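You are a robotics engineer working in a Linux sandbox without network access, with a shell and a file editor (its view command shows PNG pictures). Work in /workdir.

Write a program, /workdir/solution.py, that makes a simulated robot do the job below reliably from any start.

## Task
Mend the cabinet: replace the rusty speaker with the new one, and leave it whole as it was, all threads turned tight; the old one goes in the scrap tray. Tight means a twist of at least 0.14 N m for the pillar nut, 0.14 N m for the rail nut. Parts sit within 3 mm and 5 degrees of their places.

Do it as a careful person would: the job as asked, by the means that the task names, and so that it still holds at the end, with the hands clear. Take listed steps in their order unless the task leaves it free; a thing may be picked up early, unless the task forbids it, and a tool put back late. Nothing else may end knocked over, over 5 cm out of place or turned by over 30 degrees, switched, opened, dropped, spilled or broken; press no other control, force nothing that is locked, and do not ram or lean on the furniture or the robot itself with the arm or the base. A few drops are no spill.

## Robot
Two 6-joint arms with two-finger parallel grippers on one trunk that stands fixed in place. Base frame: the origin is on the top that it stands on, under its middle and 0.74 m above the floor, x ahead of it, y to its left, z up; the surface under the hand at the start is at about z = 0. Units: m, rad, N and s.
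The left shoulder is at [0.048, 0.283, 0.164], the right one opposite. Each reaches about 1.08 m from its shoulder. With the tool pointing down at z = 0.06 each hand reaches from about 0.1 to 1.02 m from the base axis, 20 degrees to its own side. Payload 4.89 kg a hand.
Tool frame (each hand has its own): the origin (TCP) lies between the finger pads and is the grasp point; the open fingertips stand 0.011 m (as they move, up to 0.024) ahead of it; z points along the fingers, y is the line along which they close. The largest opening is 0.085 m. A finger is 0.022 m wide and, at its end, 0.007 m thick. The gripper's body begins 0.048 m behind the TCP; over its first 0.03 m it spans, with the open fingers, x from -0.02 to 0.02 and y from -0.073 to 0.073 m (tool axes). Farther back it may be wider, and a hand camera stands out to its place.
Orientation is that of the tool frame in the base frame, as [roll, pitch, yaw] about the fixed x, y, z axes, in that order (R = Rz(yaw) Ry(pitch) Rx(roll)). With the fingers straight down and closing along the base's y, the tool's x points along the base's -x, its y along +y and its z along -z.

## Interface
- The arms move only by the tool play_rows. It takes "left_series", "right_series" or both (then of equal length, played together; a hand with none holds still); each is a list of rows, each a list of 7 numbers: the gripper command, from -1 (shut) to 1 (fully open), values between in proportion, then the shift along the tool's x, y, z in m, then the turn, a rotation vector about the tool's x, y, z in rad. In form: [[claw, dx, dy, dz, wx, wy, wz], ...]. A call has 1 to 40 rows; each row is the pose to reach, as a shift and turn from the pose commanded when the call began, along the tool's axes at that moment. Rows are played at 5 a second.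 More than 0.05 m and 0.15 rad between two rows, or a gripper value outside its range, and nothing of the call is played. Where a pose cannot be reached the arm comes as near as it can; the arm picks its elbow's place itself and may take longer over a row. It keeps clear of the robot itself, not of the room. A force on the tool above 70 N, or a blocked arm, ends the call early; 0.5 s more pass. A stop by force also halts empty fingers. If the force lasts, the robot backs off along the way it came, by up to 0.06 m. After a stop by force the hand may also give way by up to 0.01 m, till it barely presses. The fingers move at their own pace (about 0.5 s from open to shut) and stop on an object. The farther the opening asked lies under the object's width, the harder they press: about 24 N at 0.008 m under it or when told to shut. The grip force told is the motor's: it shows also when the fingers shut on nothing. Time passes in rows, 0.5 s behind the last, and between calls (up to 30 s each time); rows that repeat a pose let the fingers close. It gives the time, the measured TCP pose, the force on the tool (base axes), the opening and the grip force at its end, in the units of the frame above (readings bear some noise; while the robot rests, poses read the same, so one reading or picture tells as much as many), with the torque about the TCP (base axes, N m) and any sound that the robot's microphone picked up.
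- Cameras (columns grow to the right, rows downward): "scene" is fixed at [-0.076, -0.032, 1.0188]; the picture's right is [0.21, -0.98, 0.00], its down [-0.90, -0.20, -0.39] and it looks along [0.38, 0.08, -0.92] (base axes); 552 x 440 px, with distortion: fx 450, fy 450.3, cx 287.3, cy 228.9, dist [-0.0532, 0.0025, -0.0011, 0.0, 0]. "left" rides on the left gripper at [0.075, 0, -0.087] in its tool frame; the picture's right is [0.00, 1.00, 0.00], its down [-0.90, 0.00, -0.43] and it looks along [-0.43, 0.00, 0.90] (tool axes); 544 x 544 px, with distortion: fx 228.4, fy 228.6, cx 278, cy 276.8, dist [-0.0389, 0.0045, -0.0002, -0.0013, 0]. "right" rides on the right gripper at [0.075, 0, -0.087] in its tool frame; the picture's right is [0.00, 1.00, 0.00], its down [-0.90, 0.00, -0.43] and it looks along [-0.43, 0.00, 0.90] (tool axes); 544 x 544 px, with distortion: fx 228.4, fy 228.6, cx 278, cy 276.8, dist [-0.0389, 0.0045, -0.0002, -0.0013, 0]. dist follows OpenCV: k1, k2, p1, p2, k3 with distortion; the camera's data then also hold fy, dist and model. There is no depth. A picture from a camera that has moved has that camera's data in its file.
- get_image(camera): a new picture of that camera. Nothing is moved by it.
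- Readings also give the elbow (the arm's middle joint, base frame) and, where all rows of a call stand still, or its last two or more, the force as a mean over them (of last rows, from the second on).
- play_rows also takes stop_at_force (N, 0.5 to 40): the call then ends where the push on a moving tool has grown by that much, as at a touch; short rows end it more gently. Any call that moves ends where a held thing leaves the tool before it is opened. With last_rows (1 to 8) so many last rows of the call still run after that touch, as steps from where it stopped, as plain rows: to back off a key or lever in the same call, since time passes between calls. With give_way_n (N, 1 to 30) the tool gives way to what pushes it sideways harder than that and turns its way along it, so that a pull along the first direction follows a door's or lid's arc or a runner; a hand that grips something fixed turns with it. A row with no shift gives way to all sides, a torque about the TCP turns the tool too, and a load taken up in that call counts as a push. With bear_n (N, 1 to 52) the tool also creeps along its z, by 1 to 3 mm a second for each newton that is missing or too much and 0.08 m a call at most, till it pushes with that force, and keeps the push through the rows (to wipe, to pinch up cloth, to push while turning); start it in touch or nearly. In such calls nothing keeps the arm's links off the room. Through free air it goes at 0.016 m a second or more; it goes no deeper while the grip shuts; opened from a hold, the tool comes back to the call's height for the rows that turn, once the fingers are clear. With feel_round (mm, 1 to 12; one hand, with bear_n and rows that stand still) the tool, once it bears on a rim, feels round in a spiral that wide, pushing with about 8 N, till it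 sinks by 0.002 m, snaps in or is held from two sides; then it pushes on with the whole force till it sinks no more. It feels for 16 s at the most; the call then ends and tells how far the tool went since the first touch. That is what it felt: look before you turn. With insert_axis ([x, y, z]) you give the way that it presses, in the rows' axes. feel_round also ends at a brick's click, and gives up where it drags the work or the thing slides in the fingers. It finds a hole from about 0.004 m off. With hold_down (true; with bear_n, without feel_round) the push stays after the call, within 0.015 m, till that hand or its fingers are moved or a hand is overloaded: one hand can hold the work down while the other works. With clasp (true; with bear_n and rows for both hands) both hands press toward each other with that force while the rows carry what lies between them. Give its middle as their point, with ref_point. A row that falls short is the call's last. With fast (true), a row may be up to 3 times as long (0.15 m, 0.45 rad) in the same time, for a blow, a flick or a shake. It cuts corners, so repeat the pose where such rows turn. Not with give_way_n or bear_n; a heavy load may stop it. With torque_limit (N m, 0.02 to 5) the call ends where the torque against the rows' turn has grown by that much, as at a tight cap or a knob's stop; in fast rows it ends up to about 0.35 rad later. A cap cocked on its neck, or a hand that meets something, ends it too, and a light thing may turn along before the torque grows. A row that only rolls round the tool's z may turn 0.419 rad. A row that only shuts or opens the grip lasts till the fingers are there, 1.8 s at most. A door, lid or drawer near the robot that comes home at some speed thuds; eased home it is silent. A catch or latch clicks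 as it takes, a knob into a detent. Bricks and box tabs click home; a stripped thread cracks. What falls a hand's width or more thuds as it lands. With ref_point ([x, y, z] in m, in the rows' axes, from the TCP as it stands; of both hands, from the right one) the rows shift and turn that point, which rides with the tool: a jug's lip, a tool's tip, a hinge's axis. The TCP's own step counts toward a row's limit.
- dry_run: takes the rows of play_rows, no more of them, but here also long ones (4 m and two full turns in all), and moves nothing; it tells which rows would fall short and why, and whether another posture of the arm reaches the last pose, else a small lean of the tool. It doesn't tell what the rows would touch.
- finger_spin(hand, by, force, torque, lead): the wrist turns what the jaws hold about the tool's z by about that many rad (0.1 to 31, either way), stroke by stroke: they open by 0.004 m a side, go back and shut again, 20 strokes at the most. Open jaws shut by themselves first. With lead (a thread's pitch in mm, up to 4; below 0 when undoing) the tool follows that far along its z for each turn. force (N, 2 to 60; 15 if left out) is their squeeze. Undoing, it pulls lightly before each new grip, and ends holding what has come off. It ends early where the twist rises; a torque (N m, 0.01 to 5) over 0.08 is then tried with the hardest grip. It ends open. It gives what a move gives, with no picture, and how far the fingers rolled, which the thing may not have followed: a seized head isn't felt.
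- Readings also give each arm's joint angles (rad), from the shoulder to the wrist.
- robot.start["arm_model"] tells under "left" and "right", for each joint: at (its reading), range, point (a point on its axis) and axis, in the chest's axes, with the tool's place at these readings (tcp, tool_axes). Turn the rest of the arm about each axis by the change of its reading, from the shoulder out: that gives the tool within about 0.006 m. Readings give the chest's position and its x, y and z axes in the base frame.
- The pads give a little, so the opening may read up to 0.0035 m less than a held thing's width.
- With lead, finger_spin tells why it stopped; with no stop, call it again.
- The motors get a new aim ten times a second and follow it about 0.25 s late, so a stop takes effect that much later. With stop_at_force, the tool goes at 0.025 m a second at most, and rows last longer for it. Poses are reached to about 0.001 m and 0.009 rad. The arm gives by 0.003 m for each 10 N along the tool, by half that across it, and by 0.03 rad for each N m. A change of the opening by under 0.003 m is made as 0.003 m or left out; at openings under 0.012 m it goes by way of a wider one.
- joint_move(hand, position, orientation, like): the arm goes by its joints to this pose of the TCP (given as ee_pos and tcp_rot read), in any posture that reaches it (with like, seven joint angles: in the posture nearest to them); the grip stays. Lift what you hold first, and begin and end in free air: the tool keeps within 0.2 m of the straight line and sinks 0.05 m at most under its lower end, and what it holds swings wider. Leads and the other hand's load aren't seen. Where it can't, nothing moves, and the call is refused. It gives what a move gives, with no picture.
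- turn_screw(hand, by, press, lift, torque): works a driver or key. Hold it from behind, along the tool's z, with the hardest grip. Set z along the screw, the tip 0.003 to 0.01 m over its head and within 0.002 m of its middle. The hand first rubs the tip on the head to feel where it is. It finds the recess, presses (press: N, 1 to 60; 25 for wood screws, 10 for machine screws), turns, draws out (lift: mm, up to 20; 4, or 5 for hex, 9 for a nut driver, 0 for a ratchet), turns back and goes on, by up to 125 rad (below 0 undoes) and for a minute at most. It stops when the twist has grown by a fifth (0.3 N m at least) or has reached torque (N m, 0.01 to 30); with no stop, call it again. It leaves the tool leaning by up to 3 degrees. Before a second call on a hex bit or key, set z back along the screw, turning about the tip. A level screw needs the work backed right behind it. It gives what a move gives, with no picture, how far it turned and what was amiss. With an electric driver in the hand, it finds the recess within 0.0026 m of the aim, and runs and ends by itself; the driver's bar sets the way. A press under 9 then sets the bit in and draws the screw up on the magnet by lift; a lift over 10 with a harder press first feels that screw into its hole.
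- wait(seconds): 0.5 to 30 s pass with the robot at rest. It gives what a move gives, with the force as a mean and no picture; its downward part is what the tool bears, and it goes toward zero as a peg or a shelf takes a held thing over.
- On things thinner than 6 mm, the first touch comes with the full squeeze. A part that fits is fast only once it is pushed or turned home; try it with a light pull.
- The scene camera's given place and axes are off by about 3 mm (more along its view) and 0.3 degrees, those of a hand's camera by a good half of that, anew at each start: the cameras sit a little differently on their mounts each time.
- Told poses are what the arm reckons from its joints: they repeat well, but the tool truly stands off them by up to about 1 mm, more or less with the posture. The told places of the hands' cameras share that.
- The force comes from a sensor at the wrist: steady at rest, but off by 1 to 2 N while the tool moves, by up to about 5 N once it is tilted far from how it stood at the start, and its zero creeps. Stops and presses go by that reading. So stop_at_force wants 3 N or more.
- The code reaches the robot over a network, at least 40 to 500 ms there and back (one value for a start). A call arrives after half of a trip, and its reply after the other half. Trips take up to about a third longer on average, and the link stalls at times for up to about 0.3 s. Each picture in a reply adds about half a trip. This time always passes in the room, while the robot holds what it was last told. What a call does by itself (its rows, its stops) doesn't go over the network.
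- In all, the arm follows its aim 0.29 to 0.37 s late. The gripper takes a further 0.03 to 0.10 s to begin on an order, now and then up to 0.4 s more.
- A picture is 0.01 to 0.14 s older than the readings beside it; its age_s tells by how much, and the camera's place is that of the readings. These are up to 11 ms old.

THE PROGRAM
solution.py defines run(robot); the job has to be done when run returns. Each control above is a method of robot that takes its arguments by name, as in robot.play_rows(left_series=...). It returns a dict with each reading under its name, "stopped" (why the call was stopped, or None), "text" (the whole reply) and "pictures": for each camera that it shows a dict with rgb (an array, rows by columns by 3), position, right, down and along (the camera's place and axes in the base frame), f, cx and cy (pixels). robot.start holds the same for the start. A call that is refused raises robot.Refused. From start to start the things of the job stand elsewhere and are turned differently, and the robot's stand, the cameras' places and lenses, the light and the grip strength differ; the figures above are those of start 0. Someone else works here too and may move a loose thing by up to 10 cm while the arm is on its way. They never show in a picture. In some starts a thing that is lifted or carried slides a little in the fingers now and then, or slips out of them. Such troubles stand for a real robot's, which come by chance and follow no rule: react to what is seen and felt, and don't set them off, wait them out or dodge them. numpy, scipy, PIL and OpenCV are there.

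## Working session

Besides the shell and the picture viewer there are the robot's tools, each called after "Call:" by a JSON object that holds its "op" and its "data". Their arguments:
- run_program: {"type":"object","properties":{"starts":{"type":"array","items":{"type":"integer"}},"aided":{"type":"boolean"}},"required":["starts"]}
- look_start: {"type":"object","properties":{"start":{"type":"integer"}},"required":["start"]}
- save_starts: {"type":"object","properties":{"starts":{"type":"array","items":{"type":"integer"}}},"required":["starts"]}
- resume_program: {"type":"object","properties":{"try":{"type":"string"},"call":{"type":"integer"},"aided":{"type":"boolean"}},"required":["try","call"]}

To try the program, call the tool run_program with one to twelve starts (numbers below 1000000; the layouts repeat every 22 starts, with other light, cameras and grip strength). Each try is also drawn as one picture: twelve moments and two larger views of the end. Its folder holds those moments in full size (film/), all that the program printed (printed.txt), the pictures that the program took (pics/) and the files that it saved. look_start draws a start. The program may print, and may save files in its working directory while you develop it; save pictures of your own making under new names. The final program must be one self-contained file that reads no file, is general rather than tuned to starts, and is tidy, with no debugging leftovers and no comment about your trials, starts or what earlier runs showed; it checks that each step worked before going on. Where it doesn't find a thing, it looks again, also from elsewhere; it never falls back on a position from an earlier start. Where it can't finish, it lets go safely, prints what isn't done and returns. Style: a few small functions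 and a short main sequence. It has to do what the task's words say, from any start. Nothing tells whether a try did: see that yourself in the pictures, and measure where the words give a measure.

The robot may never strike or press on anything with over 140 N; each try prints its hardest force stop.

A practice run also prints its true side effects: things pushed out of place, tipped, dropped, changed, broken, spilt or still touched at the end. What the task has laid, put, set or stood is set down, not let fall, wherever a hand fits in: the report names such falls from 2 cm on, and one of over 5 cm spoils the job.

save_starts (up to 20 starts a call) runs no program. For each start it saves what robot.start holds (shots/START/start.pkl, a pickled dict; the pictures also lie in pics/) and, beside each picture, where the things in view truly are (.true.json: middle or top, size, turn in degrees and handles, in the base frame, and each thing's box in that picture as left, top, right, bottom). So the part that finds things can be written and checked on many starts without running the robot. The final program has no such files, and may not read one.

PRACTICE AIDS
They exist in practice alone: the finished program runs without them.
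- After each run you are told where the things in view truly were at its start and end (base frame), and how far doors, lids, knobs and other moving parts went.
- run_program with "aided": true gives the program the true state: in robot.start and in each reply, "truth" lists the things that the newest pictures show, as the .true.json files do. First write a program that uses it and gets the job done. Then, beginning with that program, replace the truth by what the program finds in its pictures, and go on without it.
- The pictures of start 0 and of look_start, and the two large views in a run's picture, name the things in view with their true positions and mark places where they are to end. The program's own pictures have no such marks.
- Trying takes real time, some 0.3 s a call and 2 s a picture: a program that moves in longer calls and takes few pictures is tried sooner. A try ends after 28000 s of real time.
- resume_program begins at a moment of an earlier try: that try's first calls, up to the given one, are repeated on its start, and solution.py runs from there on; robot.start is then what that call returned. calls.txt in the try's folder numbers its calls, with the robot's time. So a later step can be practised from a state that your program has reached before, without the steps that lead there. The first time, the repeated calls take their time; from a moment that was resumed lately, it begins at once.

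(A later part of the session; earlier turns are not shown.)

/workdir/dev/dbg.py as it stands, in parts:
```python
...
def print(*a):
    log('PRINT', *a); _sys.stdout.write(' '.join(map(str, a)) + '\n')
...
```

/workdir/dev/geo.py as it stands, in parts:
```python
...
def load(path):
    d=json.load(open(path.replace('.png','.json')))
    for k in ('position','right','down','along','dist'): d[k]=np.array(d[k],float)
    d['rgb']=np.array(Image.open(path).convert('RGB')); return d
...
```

View /workdir/runs/009_start26/film.png

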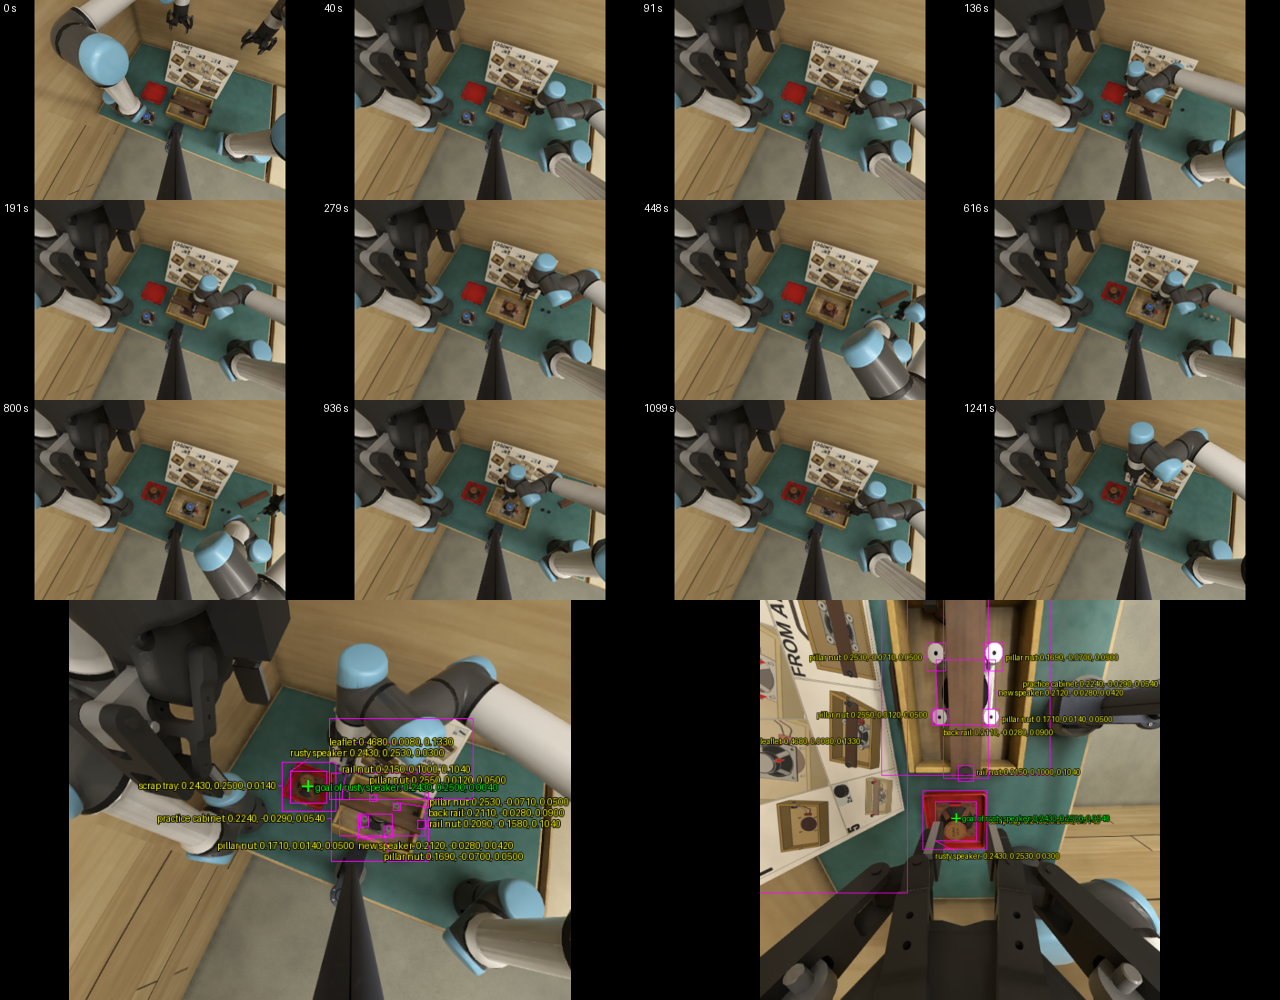

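```bash
cd /workdir && grep -v "run_down\|unscrew\|rise.go\|travel.go" runs/009_start26/log.txt | sed -n '150,330p' | cut -c1-200
```

```text
    = fit (244.1 250.3 0.0 | 0.00 0.00 -89.95) 0.84
    = find (244.1 250.3 0.0 | 0.00 0.00 -89.95)
193 move.scrap.look LOOK rusty sp [244,251,75] y-90 t1
    = fit (243.9 251.0 49.8 | -0.66 0.17 -90.01) 0.88
    = fit (243.9 251.0 49.8 | -0.67 0.11 -90.00) 0.87
    = fit (246.4 252.4 41.1 | 1.62 -0.23 -90.40) 0.4
    = in_hand (0.6 0.0 -56.7 | -0.06 -0.44 -0.25)
    = fit (243.2 253.8 -0.0 | 0.00 0.00 -89.91) 0.79
194 scrap.set_down.look LOOK 
    = fit (243.9 251.0 49.8 | -0.61 0.18 -89.99) 0.9
    = fit (243.9 251.0 49.8 | -0.60 0.10 -89.99) 0.9
    = fit (243.8 251.0 49.7 | -0.60 0.06 -89.98) 0.9
    = in_hand (0.6 -0.0 -56.7 | -0.01 -0.43 -0.23)
195 set_down.go.play t555 [242.8,252.9,73.0] q-1.57 F [0.5,-0.2,-4.0] T [0.02,0.09,0.02] w56.1 g41   
196 touch.go.play t556 [242.9,253.4,61.5] q-1.57 F [0.5,0.5,-1.9] T [-0.04,0.1,-0.01] w56.1 g41 {'stop_at_force': 4} STOP6: the force on the tool changed by as much  
197 release.grip.play t558 [242.9,253.4,61.5] q-1.57 F [0.1,0.1,-0.1] T [-0.02,0.05,-0.01] w75.1 g0   
201 pick_up.search.look LOOK rusty sp [243,253,30] y-90 t0
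    = fit (60.6 222.8 -0.0 | 0.00 0.00 -76.59) 0.55
    = find (60.6 222.8 -0.0 | 0.00 0.00 -76.59)
204 move.pick_up.look LOOK 
    = fit (51.0 222.3 0.0 | -0.00 -0.00 -76.85) 0.96
    = find (51.0 222.3 0.0 | -0.00 -0.00 -76.85)
205 pick_up.go.play t570 [50.6,222.8,76.6] q-1.34 F [-0.3,0.1,0.3] T [-0.02,-0.04,0.01] w75.1 g0   
206 pick_up.go.play t572 [50.7,223.0,56.3] q-1.34 F [0.2,1.0,0.3] T [-0.14,0.03,0.01] w75.1 g0 {'stop_at_force': 8}  
207 hold.grip.play t573 [50.7,223.0,56.7] q-1.34 F [-0.2,0.1,1.4] T [-0.08,-0.15,-0.08] w56.1 g41   
208 lift.go.play t574 [50.4,222.3,81.5] q-1.34 F [-0.2,0.9,-4.7] T [-0.12,-0.01,0.0] w56.1 g41 {'stop_at_force': 15}  
209 move.put_in.play t576 [50.4,222.3,81.3] q-1.34 F [-0.2,0.9,-4.7] T [-0.13,-0.02,-0.01] w56.1 g41   
212 put_over_studs.find_cabinet.look LOOK new spea [212,-28,169] y-91 t0
    = fit (212.7 -27.6 143.7 | 0.16 -0.22 -91.59) 0.97
    = fit (212.7 -27.7 143.7 | 0.17 -0.26 -91.58) 0.97
    = fit (210.6 -26.2 137.7 | -1.10 3.30 -91.71) 0.51
    = in_hand (1.3 0.2 -56.2 | 0.09 -0.35 -0.41)
    = fit (213.7 -26.7 0.0 | -0.00 -0.00 -91.27) 0.86
213 line_up.go.play t581 [214.3,-24.8,95.1] q-1.58 F [-0.4,0.6,-4.4] T [-0.1,-0.05,0.02] w56.1 g41   
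214 put_over_studs.line_up.look LOOK new spea [214,-26,64] y-91 t0
    = fit (214.3 -25.4 38.8 | -0.26 -0.01 -90.33) 0.86
    = fit (214.3 -25.4 38.8 | -0.26 -0.04 -90.34) 0.86
    = fit (215.9 -23.9 34.3 | 0.75 6.38 -90.38) 0.46
    = in_hand (0.8 -0.1 -56.3 | -0.22 -0.04 0.38)
215 line_up.go.play t582 [213.1,-25.5,94.4] q-1.60 F [0.1,0.0,-3.5] T [-0.01,0.03,0.0] w56.1 g42   
216 put_over_studs.line_up.look LOOK new spea [213,-27,64] y-92 t1
    = fit (213.5 -25.6 38.3 | 0.12 0.26 -91.45) 0.87
    = fit (213.5 -25.6 38.3 | 0.16 0.21 -91.48) 0.88
    = fit (215.3 -24.0 33.6 | 1.49 6.53 -91.42) 0.48
    = in_hand (0.8 -0.1 -56.3 | -0.26 -0.00 0.33)
217 line_up.go.play t583 [214.1,-25.3,95.6] q-1.59 F [-0.2,0.7,-3.7] T [-0.1,-0.01,-0.01] w56.1 g41   
218 put_over_studs.line_up.look LOOK new spea [214,-26,65] y-91 t0
    = fit (214.1 -25.7 39.0 | -0.39 -0.01 -90.90) 0.91
    = fit (214.2 -25.7 38.9 | -0.38 -0.03 -90.92) 0.91
    = fit (215.9 -24.2 34.9 | 0.06 6.36 -90.79) 0.44
    = in_hand (0.9 -0.2 -56.3 | -0.32 -0.04 0.40)
219 touch.go.play t584 [213.9,-25.5,81.9] q-1.60 F [-0.4,0.4,-4.1] T [-0.07,-0.04,0.0] w56.1 g41 {'stop_at_force': 4}  
220 put_in.put_over_studs.look LOOK new spea [214,-27,51] y-92 t0
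    = fit (214.0 -26.1 25.6 | 0.17 0.05 -91.58) 0.84
    = fit (214.0 -26.1 25.5 | 0.17 0.04 -91.56) 0.84
    = fit (215.5 -24.8 21.3 | 1.83 4.63 -91.51) 0.4
    = in_hand (0.9 -0.1 -56.3 | -0.21 -0.17 0.24)
221 touch.go.play t586 [213.5,-25.5,73.1] q-1.60 F [-0.6,-0.3,-1.8] T [-0.09,0.1,0.03] w56.1 g40 {'stop_at_force': 4} STOP5: the force on the tool changed by as much  
222 release.grip.play t588 [213.4,-25.5,73.0] q-1.60 F [-0.2,0.5,-0.5] T [-0.09,-0.02,0.01] w75.1 g0   
224 install.fasten.look LOOK new spea [213,-27,42] y-92 t0
    = fit (214.0 -26.1 16.7 | 0.08 -0.48 -91.96) 0.82
227 pick_up.search.look LOOK 
    = bore [300.41, -351.36, 62.0]
    = find (300.4 -351.4 0.0 | 0.00 0.00 -103.13)
230 move.pick_up.look LOOK 
    = bore [300.86, -350.15, 62.0]
    = find (300.9 -350.1 0.0 | 0.00 0.00 -103.13)
231 pick_up.go.play t596 [300.6,-350.5,93.5] q-1.80 F [0.0,0.5,-0.2] T [-0.09,0.02,0.01] w32.3 g0   
232 pick_up.go.play t598 [300.7,-350.8,73.6] q-1.80 F [-0.5,0.5,0.0] T [-0.07,-0.07,0.01] w32.3 g0 {'stop_at_force': 8}  
233 hold.grip.play t599 [300.7,-350.8,73.7] q-1.80 F [-0.6,0.4,0.4] T [-0.04,-0.06,0.01] w22.4 g33   
234 move.pick_up.look LOOK pillar n [300,-350,31] y-14 t1
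    = bore [301.06, -349.95, 62.0]
235 lift.go.play t601 [300.6,-350.5,98.1] q-1.80 F [0.2,0.1,-0.6] T [-0.02,0.04,0.0] w22.4 g33 {'stop_at_force': 15}  
236 move.put_in.play t602 [300.7,-350.5,98.2] q-1.80 F [0.3,0.2,-0.8] T [-0.06,0.05,0.0] w22.4 g33   
239 put_over_studs.find_cabinet.look LOOK pillar n [212,-27,158] y-2 t1
    = bore [212.87, -26.19, 188.58]
    = in_hand (-0.7 -0.1 -73.9 | -0.23 0.14 -0.01)
    = fit (213.2 -26.8 0.0 | -0.00 -0.00 -91.23) 0.85
240 line_up.go.play t607 [255.6,-69.9,112.8] q-1.59 F [-0.3,1.0,-0.2] T [-0.15,-0.04,0.01] w22.4 g33   
241 put_over_studs.line_up.look LOOK pillar n [255,-70,70] y-2 t0
    = bore [255.94, -69.53, 100.73]
    = in_hand (-0.7 -0.1 -73.9 | -0.23 0.14 -0.01)
242 line_up.go.play t608 [254.1,-69.5,112.5] q-1.59 F [-0.6,0.4,0.1] T [-0.07,-0.08,0.02] w22.4 g33   
243 put_over_studs.line_up.look LOOK pillar n [253,-70,70] y-2 t1
    = bore [254.41, -68.69, 100.72]
    = in_hand (-0.7 -0.1 -74.0 | -0.23 0.14 -0.01)
244 touch.go.play t610 [254.5,-69.5,99.8] q-1.59 F [2.3,-0.1,-0.1] T [-0.05,-0.12,0.01] w22.4 g33 {'stop_at_force': 4}  
245 put_in.put_over_studs.look LOOK pillar n [254,-70,57] y-2 t0
    = bore [255.01, -69.06, 87.72]
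    = in_hand (-0.7 -0.1 -73.9 | -0.23 0.14 -0.01)
246 touch.go.play t611 [254.7,-69.4,97.5] q-1.59 F [0.1,0.7,0.6] T [-0.14,-0.13,0.0] w22.4 g33 {'stop_at_force': 4} STOP2: the force on the tool changed by as much  
247 move.put_in.play t612 [254.8,-69.5,97.4] q-3.16 F [-0.2,1.5,0.6] T [-0.31,-0.1,0.02] w22.1 g33   
248 put_in.on_thread.play t614 [254.8,-69.6,97.4] q-3.16 F [0.4,2.0,-5.1] T [-0.26,-0.09,0.0] w22.1 g33   
249 move.put_in.play t615 [254.8,-69.6,97.4] q-3.16 F [-0.9,0.9,0.4] T [-0.31,-0.06,-0.02] w22.1 g33   
250 release.grip.play t616 [254.3,-68.8,97.3] q-3.16 F [-0.1,0.8,0.3] T [-0.12,0.03,-0.01] w32.3 g0   
251 install.fasten.look LOOK pillar n [254,-70,55] y-91 t0
    = bore [255.21, -69.54, 85.61]
252 fasten.go.play t617 [255.3,-70.5,97.3] q-3.16 F [0.6,0.5,0.5] T [-0.07,0.1,-0.01] w32.3 g0   
267 fasten.tighten.play t680 [254.6,-70.0,92.1] q-3.77 F [-0.2,0.2,0.1] T [-0.07,-0.07,0.23] w22.1 g41   
268 fasten.tighten.play t681 [254.5,-69.9,92.1] q-3.88 F [-0.5,0.6,0.3] T [-0.08,-0.12,0.21] w22.4 g40   
269 tighten.grip.play t682 [254.5,-69.9,92.1] q-3.88 F [-0.8,0.7,0.0] T [-0.1,-0.14,0.01] w32.3 g0   
271 fasten.roll.play t685 [254.4,-70.4,122.1] q-1.59 F [0.2,0.3,0.3] T [-0.05,0.04,-0.01] w32.3 g0   
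274 pick_up.search.look LOOK practice [226,-28,54] y-91 t0; pillar n [254,-71,50] y-41 t0
    = bore [300.06, -395.09, 62.0]
    = find (300.1 -395.1 0.0 | 0.00 0.00 -103.13)
277 move.pick_up.look LOOK 
    = bore [300.48, -394.23, 62.0]
    = find (300.5 -394.2 0.0 | 0.00 0.00 -103.13)
278 pick_up.go.play t692 [300.8,-394.4,93.6] q-1.80 F [-0.2,0.4,0.3] T [-0.06,-0.01,0.02] w32.3 g0   
279 pick_up.go.play t693 [301.0,-394.1,74.1] q-1.80 F [-0.2,0.7,0.4] T [-0.11,-0.03,0.03] w32.3 g0 {'stop_at_force': 8}  
280 hold.grip.play t695 [301.0,-394.1,74.1] q-1.80 F [-0.2,1.2,0.3] T [-0.17,-0.01,0.03] w22.4 g33   
281 move.pick_up.look LOOK pillar n [300,-394,31] y-57 t1
    = bore [301.75, -393.87, 62.0]
282 lift.go.play t697 [300.9,-394.0,98.6] q-1.80 F [0.7,0.5,0.0] T [-0.08,0.11,0.01] w22.4 g33 {'stop_at_force': 15}  
283 move.put_in.play t698 [300.8,-394.0,98.5] q-1.80 F [0.4,0.4,-0.2] T [-0.07,0.06,0.01] w22.4 g34   
286 put_over_studs.find_cabinet.look LOOK pillar n [212,-28,157] y-46 t2
    = bore [213.3, -26.57, 188.11]
    = in_hand (0.1 -0.2 -74.2 | -0.41 -0.14 -0.15)
    = fit (213.1 -27.8 0.0 | -0.00 -0.00 -91.44) 0.97
287 line_up.go.play t703 [170.9,-68.7,112.4] q-1.59 F [0.2,0.6,0.7] T [-0.08,0.03,0.02] w22.4 g33   
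288 put_over_studs.line_up.look LOOK pillar n [170,-69,70] y-46 t1
    = bore [171.31, -68.01, 100.49]
    = in_hand (0.1 -0.2 -74.2 | -0.41 -0.14 -0.15)
289 line_up.go.play t704 [169.8,-68.8,112.4] q-1.59 F [0.4,0.4,0.4] T [-0.05,0.06,0.02] w22.4 g34   
290 put_over_studs.line_up.look LOOK pillar n [169,-70,69] y-46 t1
    = bore [170.21, -68.36, 100.16]
    = in_hand (0.1 -0.2 -74.2 | -0.41 -0.14 -0.15)
291 line_up.go.play t705 [170.4,-67.5,113.4] q-1.59 F [-0.4,0.7,-0.4] T [-0.1,-0.05,0.0] w22.4 g33   
292 put_over_studs.line_up.look LOOK pillar n [170,-68,70] y-46 t1
    = bore [170.67, -67.15, 101.1]
    = in_hand (0.1 -0.2 -74.2 | -0.41 -0.14 -0.15)
293 line_up.go.play t706 [169.8,-68.8,113.3] q-1.58 F [0.0,0.1,0.1] T [-0.01,0.01,0.0] w22.4 g33   
294 put_over_studs.line_up.look LOOK pillar n [169,-70,70] y-45 t1
    = bore [170.13, -68.66, 100.67]
    = in_hand (0.1 -0.2 -74.2 | -0.41 -0.14 -0.15)
295 touch.go.play t708 [170.6,-68.1,99.9] q-1.59 F [0.5,0.9,0.5] T [-0.03,-0.16,0.01] w22.4 g33 {'stop_at_force': 4}  
296 put_in.put_over_studs.look LOOK pillar n [170,-69,57] y-46 t1
    = bore [171.04, -67.94, 87.55]
    = in_hand (0.1 -0.2 -74.2 | -0.41 -0.14 -0.15)
297 touch.go.play t709 [170.3,-68.3,97.9] q-1.59 F [0.5,1.1,1.1] T [-0.1,-0.02,0.03] w22.1 g33 {'stop_at_force': 4} STOP2: the force on the tool changed by as much  
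298 move.put_in.play t711 [171.0,-68.7,97.4] q-3.17 F [1.5,-3.3,-0.1] T [-0.18,-0.03,0.04] w22.1 g33   
299 put_in.on_thread.play t712 [170.9,-68.7,97.4] q-3.17 F [2.1,-2.4,-4.5] T [-0.1,-0.06,0.04] w22.1 g33   
300 move.put_in.play t713 [170.9,-68.7,97.4] q-3.17 F [1.5,-3.7,0.8] T [-0.12,-0.01,0.04] w22.1 g33   
301 release.grip.play t714 [170.6,-67.6,97.7] q-3.17 F [0.6,-0.2,0.7] T [-0.03,0.1,0.01] w32.3 g0   
302 install.fasten.look LOOK new spea [213,-28,42] y-92 t0; pillar n [170,-69,55] y-136 t0
    = bore [171.12, -68.65, 85.61]
303 fasten.go.play t715 [171.0,-68.7,97.8] q-3.17 F [0.2,0.9,0.2] T [-0.12,0.04,0.02] w32.3 g0   
318 fasten.tighten.play t778 [170.1,-68.8,92.4] q-3.70 F [0.2,0.1,0.3] T [0.1,-0.03,0.19] w22.1 g41   
319 fasten.tighten.play t780 [170.1,-68.8,92.4] q-3.80 F [0.4,0.7,0.7] T [-0.16,0.13,0.17] w22.1 g40   
320 fasten.tighten.play t781 [170.1,-68.7,92.4] q-3.90 F [0.5,0.7,0.7] T [-0.11,-0.05,0.25] w22.4 g40   
321 fasten.tighten.play t782 [170.1,-68.7,92.4] q-3.99 F [0.4,0.9,0.4] T [-0.06,0.17,0.24] w22.4 g41   
322 tighten.grip.play t783 [170.1,-68.7,92.4] q-4.00 F [0.2,0.9,0.2] T [-0.15,0.05,0.01] w32.3 g0   
324 fasten.roll.play t786 [169.8,-68.9,122.2] q-1.60 F [-0.4,0.4,-0.3] T [-0.06,-0.04,0.0] w32.3 g0   
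327 pick_up.search.look LOOK practice [225,-29,54] y-91 t0; pillar n [170,-70,50] y-92 t0
    = bore [300.22, -441.1, 62.0]
    = find (300.2 -441.1 0.0 | 0.00 0.00 -103.13)
330 move.pick_up.look LOOK 
    = bore [300.72, -440.27, 62.0]
    = find (300.7 -440.3 0.0 | 0.00 0.00 -103.13)
331 pick_up.go.play t793 [301.5,-440.3,93.9] q-1.79 F [0.1,0.3,0.4] T [-0.06,0.0,0.01] w32.3 g0   
332 pick_up.go.play t795 [301.5,-440.6,73.9] q-1.80 F [-0.3,0.6,0.2] T [-0.09,-0.03,0.01] w32.3 g0 {'stop_at_force': 8}  
333 hold.grip.play t796 [301.5,-440.6,73.9] q-1.80 F [0.1,0.8,0.5] T [-0.11,0.04,0.0] w22.4 g33   
334 move.pick_up.look LOOK pillar n [301,-440,31] y-57 t1
    = bore [302.12, -440.4, 62.0]
335 lift.go.play t798 [301.2,-440.4,99.2] q-1.80 F [-0.3,0.7,-0.2] T [-0.11,-0.03,-0.01] w22.4 g32 {'stop_at_force': 15}  
336 move.put_in.play t799 [301.2,-440.4,99.0] q-1.80 F [-0.3,0.6,-0.0] T [-0.09,-0.08,-0.01] w22.4 g32   
339 put_over_studs.find_cabinet.look LOOK pillar n [211,-29,158] y-46 t1
    = bore [212.52, -28.13, 189.23]
    = in_hand (-0.5 0.2 -74.1 | -0.04 0.25 -0.19)
    = fit (212.9 -28.4 0.0 | -0.00 -0.00 -91.39) 0.98
340 line_up.go.play t804 [172.3,15.4,113.3] q-1.60 F [0.1,0.0,-0.2] T [0.01,0.02,0.01] w22.4 g32   
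341 put_over_studs.line_up.look LOOK pillar n [172,14,70] y-46 t1
    = bore [172.83, 15.6, 101.1]
    = in_hand (-0.5 0.2 -74.1 | -0.04 0.25 -0.19)
342 line_up.go.play t806 [172.2,15.2,112.0] q-1.59 F [0.3,0.6,-0.4] T [-0.09,0.04,0.01] w22.4 g33   
343 put_over_studs.line_up.look LOOK pillar n [172,15,69] y-45 t1
    = bore [172.82, 15.58, 100.08]
    = in_hand (-0.5 0.2 -74.1 | -0.04 0.25 -0.19)
344 line_up.go.play t807 [171.7,14.9,112.8] q-1.59 F [0.0,0.0,-0.2] T [-0.02,0.0,0.01] w22.4 g33   
345 put_over_studs.line_up.look LOOK pillar n [171,14,70] y-46 t1
    = bore [172.04, 15.0, 100.87]
```

```bash
cd /workdir && grep -v "run_down\|unscrew\|rise.go\|travel.go" runs/009_start26/log.txt | awk '/^4[3-9][0-9] |^5[0-9][0-9] /{p=1} p' | grep -v "= fit.* 0\.[0-4][0-9]*$" | cut -c1-190 | head -190
```

```text
432 pick_up.search.look LOOK pillar n [255,13,50] y-92 t0
    = fit (481.1 -476.6 -0.0 | -0.00 0.00 -45.85) 1.0
    = find (481.1 -476.6 -0.0 | -0.00 0.00 -45.85)
435 move.pick_up.look LOOK 
    = fit (481.2 -475.4 -0.0 | -0.00 -0.00 -45.80) 0.95
    = find (481.2 -475.4 -0.0 | -0.00 -0.00 -45.80)
436 pick_up.go.play t1000 [495.2,-490.4,43.3] q-0.80 F [-0.2,0.6,0.4] T [-0.09,-0.02,0.02] w70.4 g0   
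437 pick_up.go.play t1001 [495.5,-490.5,22.9] q-0.80 F [0.1,0.7,0.1] T [-0.11,0.03,0.02] w70.4 g0 {'stop_at_force': 8}  
438 hold.grip.play t1003 [495.4,-490.4,23.0] q-0.80 F [0.1,0.3,0.6] T [-0.1,-0.02,0.02] w52.0 g41   
439 lift.go.play t1004 [495.0,-489.9,47.9] q-0.80 F [0.3,0.3,-1.0] T [-0.08,0.03,0.01] w52.0 g41 {'stop_at_force': 15}  
440 move.put_in.play t1006 [495.0,-489.9,47.7] q-0.80 F [0.2,0.4,-1.2] T [-0.09,0.01,0.01] w52.0 g42   
443 put_over_studs.find_cabinet.look LOOK back rai [209,-10,181] y-91 t0
    = fit (210.1 -9.4 176.4 | -1.01 0.75 -91.50) 0.96
    = fit (210.0 -9.3 176.2 | -0.97 0.61 -91.48) 0.94
    = fit (210.0 -9.3 175.9 | -0.77 0.43 -91.43) 0.93
    = in_hand (-20.9 0.4 -21.8 | -1.07 0.86 -0.35)
    = fit (212.9 -28.6 0.0 | -0.00 -0.00 -91.22) 0.66
444 line_up.go.play t1012 [212.7,-48.7,137.8] q-1.58 F [0.6,0.5,-1.0] T [-0.12,0.09,0.02] w52.0 g41   
445 put_over_studs.line_up.look LOOK back rai [213,-28,121] y-91 t1
    = fit (213.6 -27.8 115.0 | 0.30 -0.52 -90.76) 0.85
    = fit (213.6 -27.8 114.9 | 0.34 -0.58 -90.75) 0.85
    = fit (213.6 -27.8 114.8 | 0.39 -0.62 -90.75) 0.85
    = in_hand (-20.9 0.2 -23.0 | -0.83 0.19 -0.15)
446 line_up.go.play t1013 [212.8,-48.7,137.8] q-1.59 F [0.4,0.6,-0.7] T [-0.13,0.08,0.02] w52.0 g41   
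447 put_over_studs.line_up.look LOOK 
    = fit (213.8 -28.1 114.8 | 0.12 -0.09 -91.25) 0.91
    = fit (213.8 -28.1 114.8 | 0.09 -0.13 -91.25) 0.89
    = fit (213.8 -28.1 114.7 | 0.14 -0.13 -91.26) 0.91
    = in_hand (-20.9 0.2 -23.0 | -0.84 0.24 -0.16)
448 line_up.go.play t1014 [212.7,-48.1,139.1] q-1.59 F [0.5,0.7,-1.3] T [-0.12,0.08,0.02] w52.0 g41   
449 put_over_studs.line_up.look LOOK back rai [213,-28,122] y-91 t1
    = fit (213.7 -27.0 116.1 | 0.02 0.23 -91.27) 0.91
    = fit (213.7 -27.0 116.0 | 0.09 0.20 -91.26) 0.91
    = fit (213.7 -27.0 115.9 | 0.00 0.16 -91.25) 0.91
    = in_hand (-20.9 0.2 -23.1 | -0.77 0.15 -0.14)
450 line_up.go.play t1015 [211.9,-49.5,138.6] q-1.59 F [0.1,-0.1,-0.8] T [-0.01,0.02,0.02] w52.0 g40   
451 put_over_studs.line_up.look LOOK back rai [212,-29,121] y-91 t1
    = fit (212.9 -28.5 115.9 | 0.22 -0.09 -91.28) 0.89
    = fit (212.9 -28.5 115.8 | 0.24 -0.13 -91.27) 0.89
    = fit (212.9 -28.5 115.7 | 0.23 -0.16 -91.27) 0.86
    = in_hand (-20.9 0.2 -22.8 | -0.73 0.28 -0.16)
452 touch.go.play t1017 [211.8,-48.5,127.4] q-1.58 F [0.0,0.5,0.5] T [0.0,0.01,0.0] w52.0 g41 {'stop_at_force': 4} STOP5: the force on the tool changed by as much  
453 put_in.put_over_studs.play t1020 [211.7,-49.7,116.8] q-1.58 F [-0.4,-1.3,3.2] T [-0.32,0.02,0.02] w52.0 g41 {'bear_n': 6, 'feel_round': 3} STOP2: it sank and bears again, or is held from
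454 put_in.put_over_studs.look LOOK back rai [212,-29,102] y-91 t5
    = fit (212.0 -27.4 94.4 | -0.26 4.38 -90.74) 0.79
    = fit (212.0 -27.4 94.3 | -0.28 4.39 -90.75) 0.82
    = fit (211.5 -27.1 91.8 | 0.29 2.93 -90.42) 0.75
    = in_hand (-21.0 -0.1 -23.3 | -0.51 1.94 -0.01)
455 lift.go.play t1022 [211.5,-50.0,141.6] q-1.58 F [0.1,0.9,-1.8] T [-0.15,0.02,0.0] w52.0 g42 {'stop_at_force': 15}  
458 put_over_studs.find_cabinet.look LOOK back rai [213,-8,184] y-91 t2
    = fit (213.2 -7.2 177.6 | -0.78 2.18 -91.38) 0.96
    = fit (213.2 -7.2 177.5 | -0.72 2.13 -91.37) 0.96
    = fit (213.2 -9.9 177.4 | -0.33 2.15 -91.40) 0.85
    = in_hand (-21.2 0.1 -22.3 | -0.82 2.23 -0.10)
    = fit (212.4 -28.2 0.0 | -0.00 -0.00 -91.31) 0.67
459 line_up.go.play t1026 [212.1,-48.4,138.8] q-1.59 F [0.3,0.6,-0.6] T [-0.12,0.06,0.03] w52.0 g40   
460 put_over_studs.line_up.look LOOK back rai [212,-28,122] y-91 t1
    = fit (212.9 -27.7 116.7 | -0.17 0.62 -91.44) 0.84
    = fit (212.9 -27.7 116.4 | -0.08 0.48 -91.42) 0.84
    = fit (212.8 -27.7 115.9 | 0.01 0.24 -91.37) 0.86
    = in_hand (-21.2 0.1 -22.3 | -0.74 2.24 -0.10)
461 line_up.go.play t1026 [212.0,-48.3,138.6] q-1.58 F [0.2,0.5,-1.0] T [-0.11,0.06,0.02] w52.0 g40   
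462 put_over_studs.line_up.look LOOK 
    = fit (212.9 -27.9 116.0 | 0.05 0.01 -90.90) 0.81
    = fit (212.9 -27.9 115.9 | 0.08 -0.08 -90.89) 0.83
    = fit (212.9 -27.9 115.8 | 0.07 -0.12 -90.89) 0.85
    = in_hand (-21.2 0.2 -22.1 | -0.89 2.38 -0.12)
463 line_up.go.play t1028 [211.7,-47.3,137.9] q-1.59 F [0.2,0.9,-0.7] T [-0.13,0.06,0.0] w52.0 g41   
464 put_over_studs.line_up.look LOOK back rai [212,-27,121] y-91 t1
    = fit (212.6 -26.9 115.9 | -0.30 0.50 -91.45) 0.86
    = fit (212.5 -26.8 115.0 | -0.11 0.07 -91.35) 0.84
    = fit (212.5 -26.9 115.1 | -0.07 0.14 -91.36) 0.86
    = in_hand (-21.2 0.1 -22.1 | -0.81 2.37 -0.11)
465 line_up.go.play t1029 [211.8,-48.3,138.3] q-1.59 F [0.0,0.7,-0.7] T [-0.14,0.02,0.03] w52.0 g41   
466 put_over_studs.line_up.look LOOK 
    = fit (212.9 -27.9 115.9 | -0.11 0.24 -91.38) 0.89
    = fit (212.9 -27.9 115.7 | -0.06 0.14 -91.36) 0.89
    = fit (212.9 -27.9 115.4 | -0.03 -0.02 -91.34) 0.87
    = in_hand (-21.2 0.1 -22.0 | -0.86 2.41 -0.13)
467 touch.go.play t1030 [211.4,-48.0,125.3] q-1.59 F [0.0,0.7,-0.6] T [-0.13,0.02,0.03] w52.0 g41 {'stop_at_force': 4}  
468 put_in.put_over_studs.look LOOK back rai [212,-28,109] y-91 t1
    = fit (212.7 -27.7 102.7 | 0.03 -0.15 -91.43) 0.87
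    = fit (212.6 -27.6 102.4 | 0.01 -0.32 -91.41) 0.89
    = fit (212.6 -27.7 102.1 | 0.17 -0.46 -91.38) 0.85
    = in_hand (-21.2 0.2 -22.1 | -0.92 2.35 -0.17)
469 touch.go.play t1033 [211.7,-47.6,107.1] q-1.59 F [0.7,1.2,0.9] T [-0.02,0.08,-0.01] w52.0 g41 {'stop_at_force': 4} STOP8: the force on the tool changed by as much  
470 release.grip.play t1034 [211.6,-47.6,107.0] q-1.59 F [0.3,0.6,0.3] T [-0.12,0.0,0.02] w70.0 g0   
472 install.fasten.look LOOK back rai [212,-28,90] y-91 t0
    = fit (212.5 -27.5 83.7 | -0.21 -0.17 -91.36) 0.78
475 pick_up.search.look LOOK 
    = bore [300.59, -259.42, 17.0]
    = find (300.6 -259.4 0.0 | 0.00 0.00 -103.13)
478 move.pick_up.look LOOK 
    = bore [300.39, -258.46, 17.0]
    = find (300.4 -258.5 0.0 | 0.00 0.00 -103.13)
479 pick_up.go.play t1042 [300.2,-258.4,49.3] q-1.80 F [0.2,0.5,0.1] T [-0.09,0.04,0.02] w32.0 g0   
480 pick_up.go.play t1044 [300.3,-258.3,29.5] q-1.80 F [0.1,0.3,0.0] T [-0.05,0.02,0.03] w32.0 g0 {'stop_at_force': 8}  
481 hold.grip.play t1045 [300.3,-258.3,29.5] q-1.80 F [0.2,0.3,0.1] T [-0.06,0.04,0.03] w24.1 g39   
482 move.pick_up.look LOOK rail nut [300,-259,9] y-34 t1
    = bore [300.42, -258.16, 17.0]
483 lift.go.play t1047 [300.1,-258.4,53.7] q-1.80 F [0.2,0.2,0.1] T [-0.04,0.03,0.01] w24.1 g40 {'stop_at_force': 15}  
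484 move.put_in.play t1049 [300.0,-258.4,53.6] q-1.80 F [0.1,0.2,-0.1] T [-0.03,0.02,0.01] w24.1 g40   
487 put_over_studs.find_cabinet.look LOOK rail nut [211,-29,178] y-22 t1
    = bore [211.59, -27.87, 187.0]
    = in_hand (-0.1 0.1 -29.4 | 0.08 -0.14 0.25)
    = fit (212.4 -28.3 0.0 | -0.00 -0.00 -91.29) 0.84
488 line_up.go.play t1054 [210.6,-157.3,144.7] q-1.59 F [-0.1,0.5,0.2] T [-0.1,0.03,0.02] w24.1 g39   
489 put_over_studs.line_up.look LOOK rail nut [210,-158,124] y-22 t1
    = bore [210.67, -156.98, 132.74]
    = in_hand (-0.1 0.1 -29.5 | 0.08 -0.14 0.25)
490 line_up.go.play t1054 [210.5,-157.2,145.0] q-1.60 F [0.0,0.7,0.1] T [-0.1,0.03,0.01] w24.1 g39   
491 put_over_studs.line_up.look LOOK 
    = bore [210.73, -156.7, 132.78]
    = in_hand (-0.1 0.1 -29.4 | 0.08 -0.14 0.25)
492 line_up.go.play t1056 [210.3,-156.3,145.1] q-1.59 F [0.0,0.6,0.0] T [-0.09,0.02,0.03] w24.1 g40   
493 put_over_studs.line_up.look LOOK rail nut [210,-157,124] y-22 t1
    = bore [210.4, -156.01, 132.54]
    = in_hand (-0.1 0.1 -29.4 | 0.08 -0.14 0.25)
494 line_up.go.play t1056 [209.3,-156.5,144.9] q-1.59 F [0.4,0.5,-0.4] T [-0.08,0.07,0.02] w24.1 g39   
495 put_over_studs.line_up.look LOOK rail nut [209,-157,124] y-22 t1
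    = bore [209.57, -156.23, 132.74]
    = in_hand (-0.1 0.1 -29.4 | 0.08 -0.14 0.25)
496 touch.go.play t1058 [210.0,-156.7,135.3] q-1.60 F [0.2,0.2,-0.5] T [-0.04,0.04,0.01] w24.1 g39 {'stop_at_force': 4} STOP5: the force on the tool changed by as much  
497 put_in.put_over_studs.play t1063 [209.5,-157.2,130.2] q-1.60 F [0.0,-0.3,4.8] T [-0.03,-0.19,0.0] w24.1 g39 {'bear_n': 6, 'feel_round': 3} STOP2: it sank and bears again, or is held from
498 put_in.put_over_studs.look LOOK back rai [211,-28,90] y-91 t0; pillar n [255,12,50] y-93 t0; pillar n [169,-70,50] y-92 t0; pillar n [253,-72,50] y-41 t0; rail nut [209,-158,109] y-22 t0
    = bore [210.03, -156.78, 117.77]
    = in_hand (-0.1 0.1 -29.3 | 0.08 -0.14 0.25)
499 move.put_in.play t1064 [210.0,-157.5,130.0] q-3.17 F [-0.1,0.9,1.4] T [-0.31,0.01,0.03] w24.1 g39   
500 put_in.on_thread.play t1066 [210.0,-157.6,130.0] q-3.17 F [1.0,2.1,-5.5] T [-0.22,0.02,-0.01] w24.1 g39   
501 move.put_in.play t1066 [210.0,-157.6,130.0] q-3.17 F [-0.4,1.0,-0.1] T [-0.26,0.05,0.0] w24.1 g39   
502 release.grip.play t1068 [210.0,-157.6,130.0] q-3.17 F [-0.0,0.5,0.4] T [-0.06,0.02,0.01] w31.6 g0   
503 install.fasten.look LOOK rail nut [209,-158,109] y-112 t0
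    = bore [210.24, -157.33, 117.61]
504 fasten.go.play t1069 [209.9,-157.5,129.9] q-3.17 F [-0.1,1.0,0.3] T [-0.14,0.01,0.01] w31.6 g0   
519 fasten.tighten.play t1130 [209.2,-157.2,124.7] q-3.71 F [0.1,-0.2,0.5] T [-0.06,-0.02,0.04] w22.4 g36   
520 fasten.tighten.play t1131 [209.2,-157.2,124.7] q-3.81 F [-0.1,0.6,0.6] T [-0.18,0.11,0.07] w22.4 g35   
521 fasten.tighten.play t1132 [209.2,-157.2,124.7] q-3.91 F [0.6,0.6,1.1] T [-0.18,0.2,0.06] w22.4 g36   
522 fasten.tighten.play t1134 [209.2,-157.2,124.7] q-4.00 F [-0.2,0.1,0.9] T [0.16,-0.21,0.02] w22.4 g35   
523 fasten.tighten.play t1135 [209.2,-157.2,124.7] q-4.11 F [0.4,0.2,0.6] T [-0.11,0.26,0.16] w22.1 g35   
524 fasten.tighten.play t1136 [209.4,-157.2,124.7] q-4.20 F [0.4,0.0,0.2] T [-0.05,-0.12,0.28] w22.1 g35   
525 fasten.tighten.play t1138 [209.4,-157.1,124.7] q-4.30 F [0.4,0.3,0.7] T [0.01,0.18,0.15] w22.4 g35   
526 fasten.tighten.play t1139 [209.4,-157.1,124.6] q-4.40 F [0.6,-0.1,0.7] T [0.06,-0.2,0.32] w22.4 g35   
527 tighten.grip.play t1140 [209.4,-157.1,124.6] q-4.41 F [0.3,0.4,0.3] T [-0.05,0.06,0.02] w32.3 g0   
529 fasten.roll.play t1143 [209.3,-157.3,154.6] q-1.59 F [0.1,0.4,0.2] T [-0.07,0.04,0.02] w32.3 g0   
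532 pick_up.search.look LOOK rail nut [209,-158,104] y-71 t0
    = bore [300.63, -305.61, 17.0]
    = find (300.6 -305.6 0.0 | 0.00 0.00 -103.13)
535 move.pick_up.look LOOK 
    = bore [300.64, -304.81, 17.0]
    = find (300.6 -304.8 0.0 | 0.00 0.00 -103.13)
536 pick_up.go.play t1149 [300.2,-304.7,48.3] q-1.80 F [-0.1,0.5,0.8] T [-0.07,-0.01,0.01] w32.3 g0   
537 pick_up.go.play t1151 [300.9,-304.8,28.7] q-1.80 F [0.0,0.6,0.4] T [-0.1,0.02,0.02] w32.3 g0 {'stop_at_force': 8}  
538 hold.grip.play t1152 [300.9,-304.8,28.8] q-1.79 F [-0.5,0.4,0.7] T [-0.07,-0.07,0.02] w24.1 g38   
539 move.pick_up.look LOOK rail nut [300,-305,9] y-37 t1
    = bore [300.83, -304.57, 17.0]
540 lift.go.play t1154 [300.5,-304.6,52.9] q-1.79 F [0.0,0.6,-0.6] T [-0.1,0.03,0.0] w24.1 g38 {'stop_at_force': 15}  
541 move.put_in.play t1155 [300.6,-304.7,52.9] q-1.80 F [-0.1,0.6,-0.8] T [-0.11,0.01,0.0] w24.1 g39   
544 put_over_studs.find_cabinet.look LOOK rail nut [212,-29,179] y-26 t1
    = bore [212.35, -27.67, 187.62]
    = in_hand (-0.0 0.0 -28.7 | 0.20 -0.05 -0.26)
    = fit (211.8 -28.5 0.0 | -0.00 -0.00 -91.58) 0.82
545 line_up.go.play t1161 [215.8,101.2,144.7] q-1.59 F [-0.2,0.7,0.4] T [-0.09,-0.02,0.01] w24.1 g38   
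546 put_over_studs.line_up.look LOOK rail nut [215,101,125] y-25 t1
    = bore [215.96, 101.67, 133.1]
    = in_hand (-0.0 0.0 -28.6 | 0.20 -0.05 -0.26)
547 line_up.go.play t1162 [215.0,100.6,144.8] q-1.59 F [0.2,0.9,0.4] T [-0.12,0.04,0.02] w24.1 g39   
548 put_over_studs.line_up.look LOOK rail nut [214,100,125] y-25 t1
    = bore [215.01, 100.75, 133.0]
    = in_hand (-0.0 0.0 -28.7 | 0.20 -0.05 -0.26)
549 line_up.go.play t1163 [215.8,100.9,144.0] q-1.60 F [0.2,0.9,-0.3] T [-0.15,0.05,0.02] w24.1 g39   
550 put_over_studs.line_up.look LOOK rail nut [215,100,124] y-26 t1
    = bore [215.82, 100.84, 132.23]
    = in_hand (-0.0 0.0 -28.7 | 0.20 -0.05 -0.26)
551 line_up.go.play t1164 [215.7,100.6,144.8] q-1.59 F [-0.3,0.6,0.1] T [-0.09,-0.03,0.02] w24.1 g38   
552 put_over_studs.line_up.look LOOK rail nut [215,100,125] y-25 t1
    = bore [215.58, 100.96, 133.06]
    = in_hand (-0.0 0.0 -28.7 | 0.20 -0.05 -0.26)
553 touch.go.play t1166 [215.2,101.3,130.3] q-1.59 F [0.3,0.0,0.3] T [-0.1,0.04,0.03] w24.1 g39 {'stop_at_force': 4}  
554 put_in.put_over_studs.look LOOK rail nut [215,101,110] y-25 t1
    = bore [215.53, 101.47, 118.61]
    = in_hand (-0.0 0.0 -28.7 | 0.20 -0.05 -0.26)
555 touch.go.play t1167 [215.2,101.1,129.4] q-1.59 F [0.2,0.8,0.8] T [-0.13,0.08,0.01] w24.1 g39 {'stop_at_force': 4} STOP2: the force on the tool changed by as much  
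556 move.put_in.play t1168 [215.8,100.5,129.3] q-3.16 F [1.2,-4.3,1.4] T [-0.05,-0.06,0.04] w24.1 g39   
557 put_in.on_thread.play t1170 [215.8,100.5,129.3] q-3.16 F [1.9,-2.5,-3.8] T [0.11,0.01,0.05] w24.1 g38   
558 move.put_in.play t1170 [215.8,100.5,129.3] q-3.16 F [0.9,-3.9,1.0] T [0.06,0.0,0.03] w24.1 g38   
559 release.grip.play t1172 [215.9,100.5,129.2] q-3.16 F [0.1,0.3,0.6] T [-0.06,0.04,0.02] w31.6 g0   
560 install.fasten.look LOOK practice [224,-29,54] y-91 t0; rail nut [215,100,109] y-116 t0
    = bore [215.37, 100.63, 117.61]
561 fasten.go.play t1173 [215.3,101.3,129.2] q-3.16 F [-0.2,0.4,0.5] T [-0.07,-0.01,0.03] w31.6 g0   
576 fasten.tighten.play t1234 [215.2,100.7,124.6] q-2.88 F [0.4,0.4,1.0] T [-0.09,-0.04,0.34] w22.8 g36   
```

```bash
cd /workdir && for s in 26 28 30 34; do echo == $s; grep "= in_hand" runs/009_start$s/log.txt | awk '{printf "%s ", $5}'; echo; done; ls runs/009_start30/pics | tail; python3 - <<'E'
import pickle,glob
f=sorted(glob.glob('/workdir/shots/*/start.pkl'))[0]
print([k for k in pickle.load(open(f,'rb'))])
E
```

```text
== 26
-26.6 -28.7 -23.1 -73.2 -73.9 -73.9 -73.0 -56.7 -56.7 -56.7 -56.2 -56.3 -56.3 -56.3 -56.3 -73.9 -73.9 -74.0 -73.9 -74.2 -74.2 -74.2 -74.2 -74.2 -74.2 -74.1 -74.1 -74.1 -74.1 -74.1 -74.1 -73.8 -73.8 -73.8 -73.8 -73.8 -73.8 -21.8 -23.0 -23.0 -23.1 -22.8 -23.3 -22.3 -22.3 -22.1 -22.1 -22.0 -22.1 -29.4 -29.5 -29.4 -29.4 -29.4 -29.3 -28.7 -28.6 -28.7 -28.7 -28.7 -28.7 
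== 28
-29.3 -28.6 -23.5 -74.1 -73.5 -73.1 -73.4 -57.1 -57.2 -57.2 -56.3 -56.2 -56.1 -56.1 -56.2 -56.2 -73.7 -73.7 -73.6 -74.3 -74.3 -74.3 -73.5 -73.5 -73.3 
== 30
-27.9 -28.5 -24.1 -74.1 
== 34
-27.8 -28.4 -24.2 -72.9 -72.6 -72.7 -74.2 -57.2 -57.0 -57.3 -57.8 -57.7 -57.8 -74.1 -74.2 -74.2 -74.2 -74.1 -74.2 -74.3 -74.3 -74.3 -74.2 -74.4 -74.4 -74.4 -74.4 -74.4 -74.4 
162_right.json
162_right.png
164_right.json
164_right.png
166_right.json
166_right.png
169_right.json
169_right.png
171_right.json
171_right.png
['stopped', 'text', 't', 'left_ee_pos', 'left_tcp_rot', 'left_wrist_force', 'left_ft_torque', 'left_width', 'left_gripper_force', 'left_joint angles', 'left_elbow', 'right_ee_pos', 'right_tcp_rot', 'right_wrist_force', 'right_ft_torque', 'right_width', 'right_gripper_force', 'right_joint angles', 'right_elbow', 'chest position', 'chest axes', 'pictures', 'arm_model']
```

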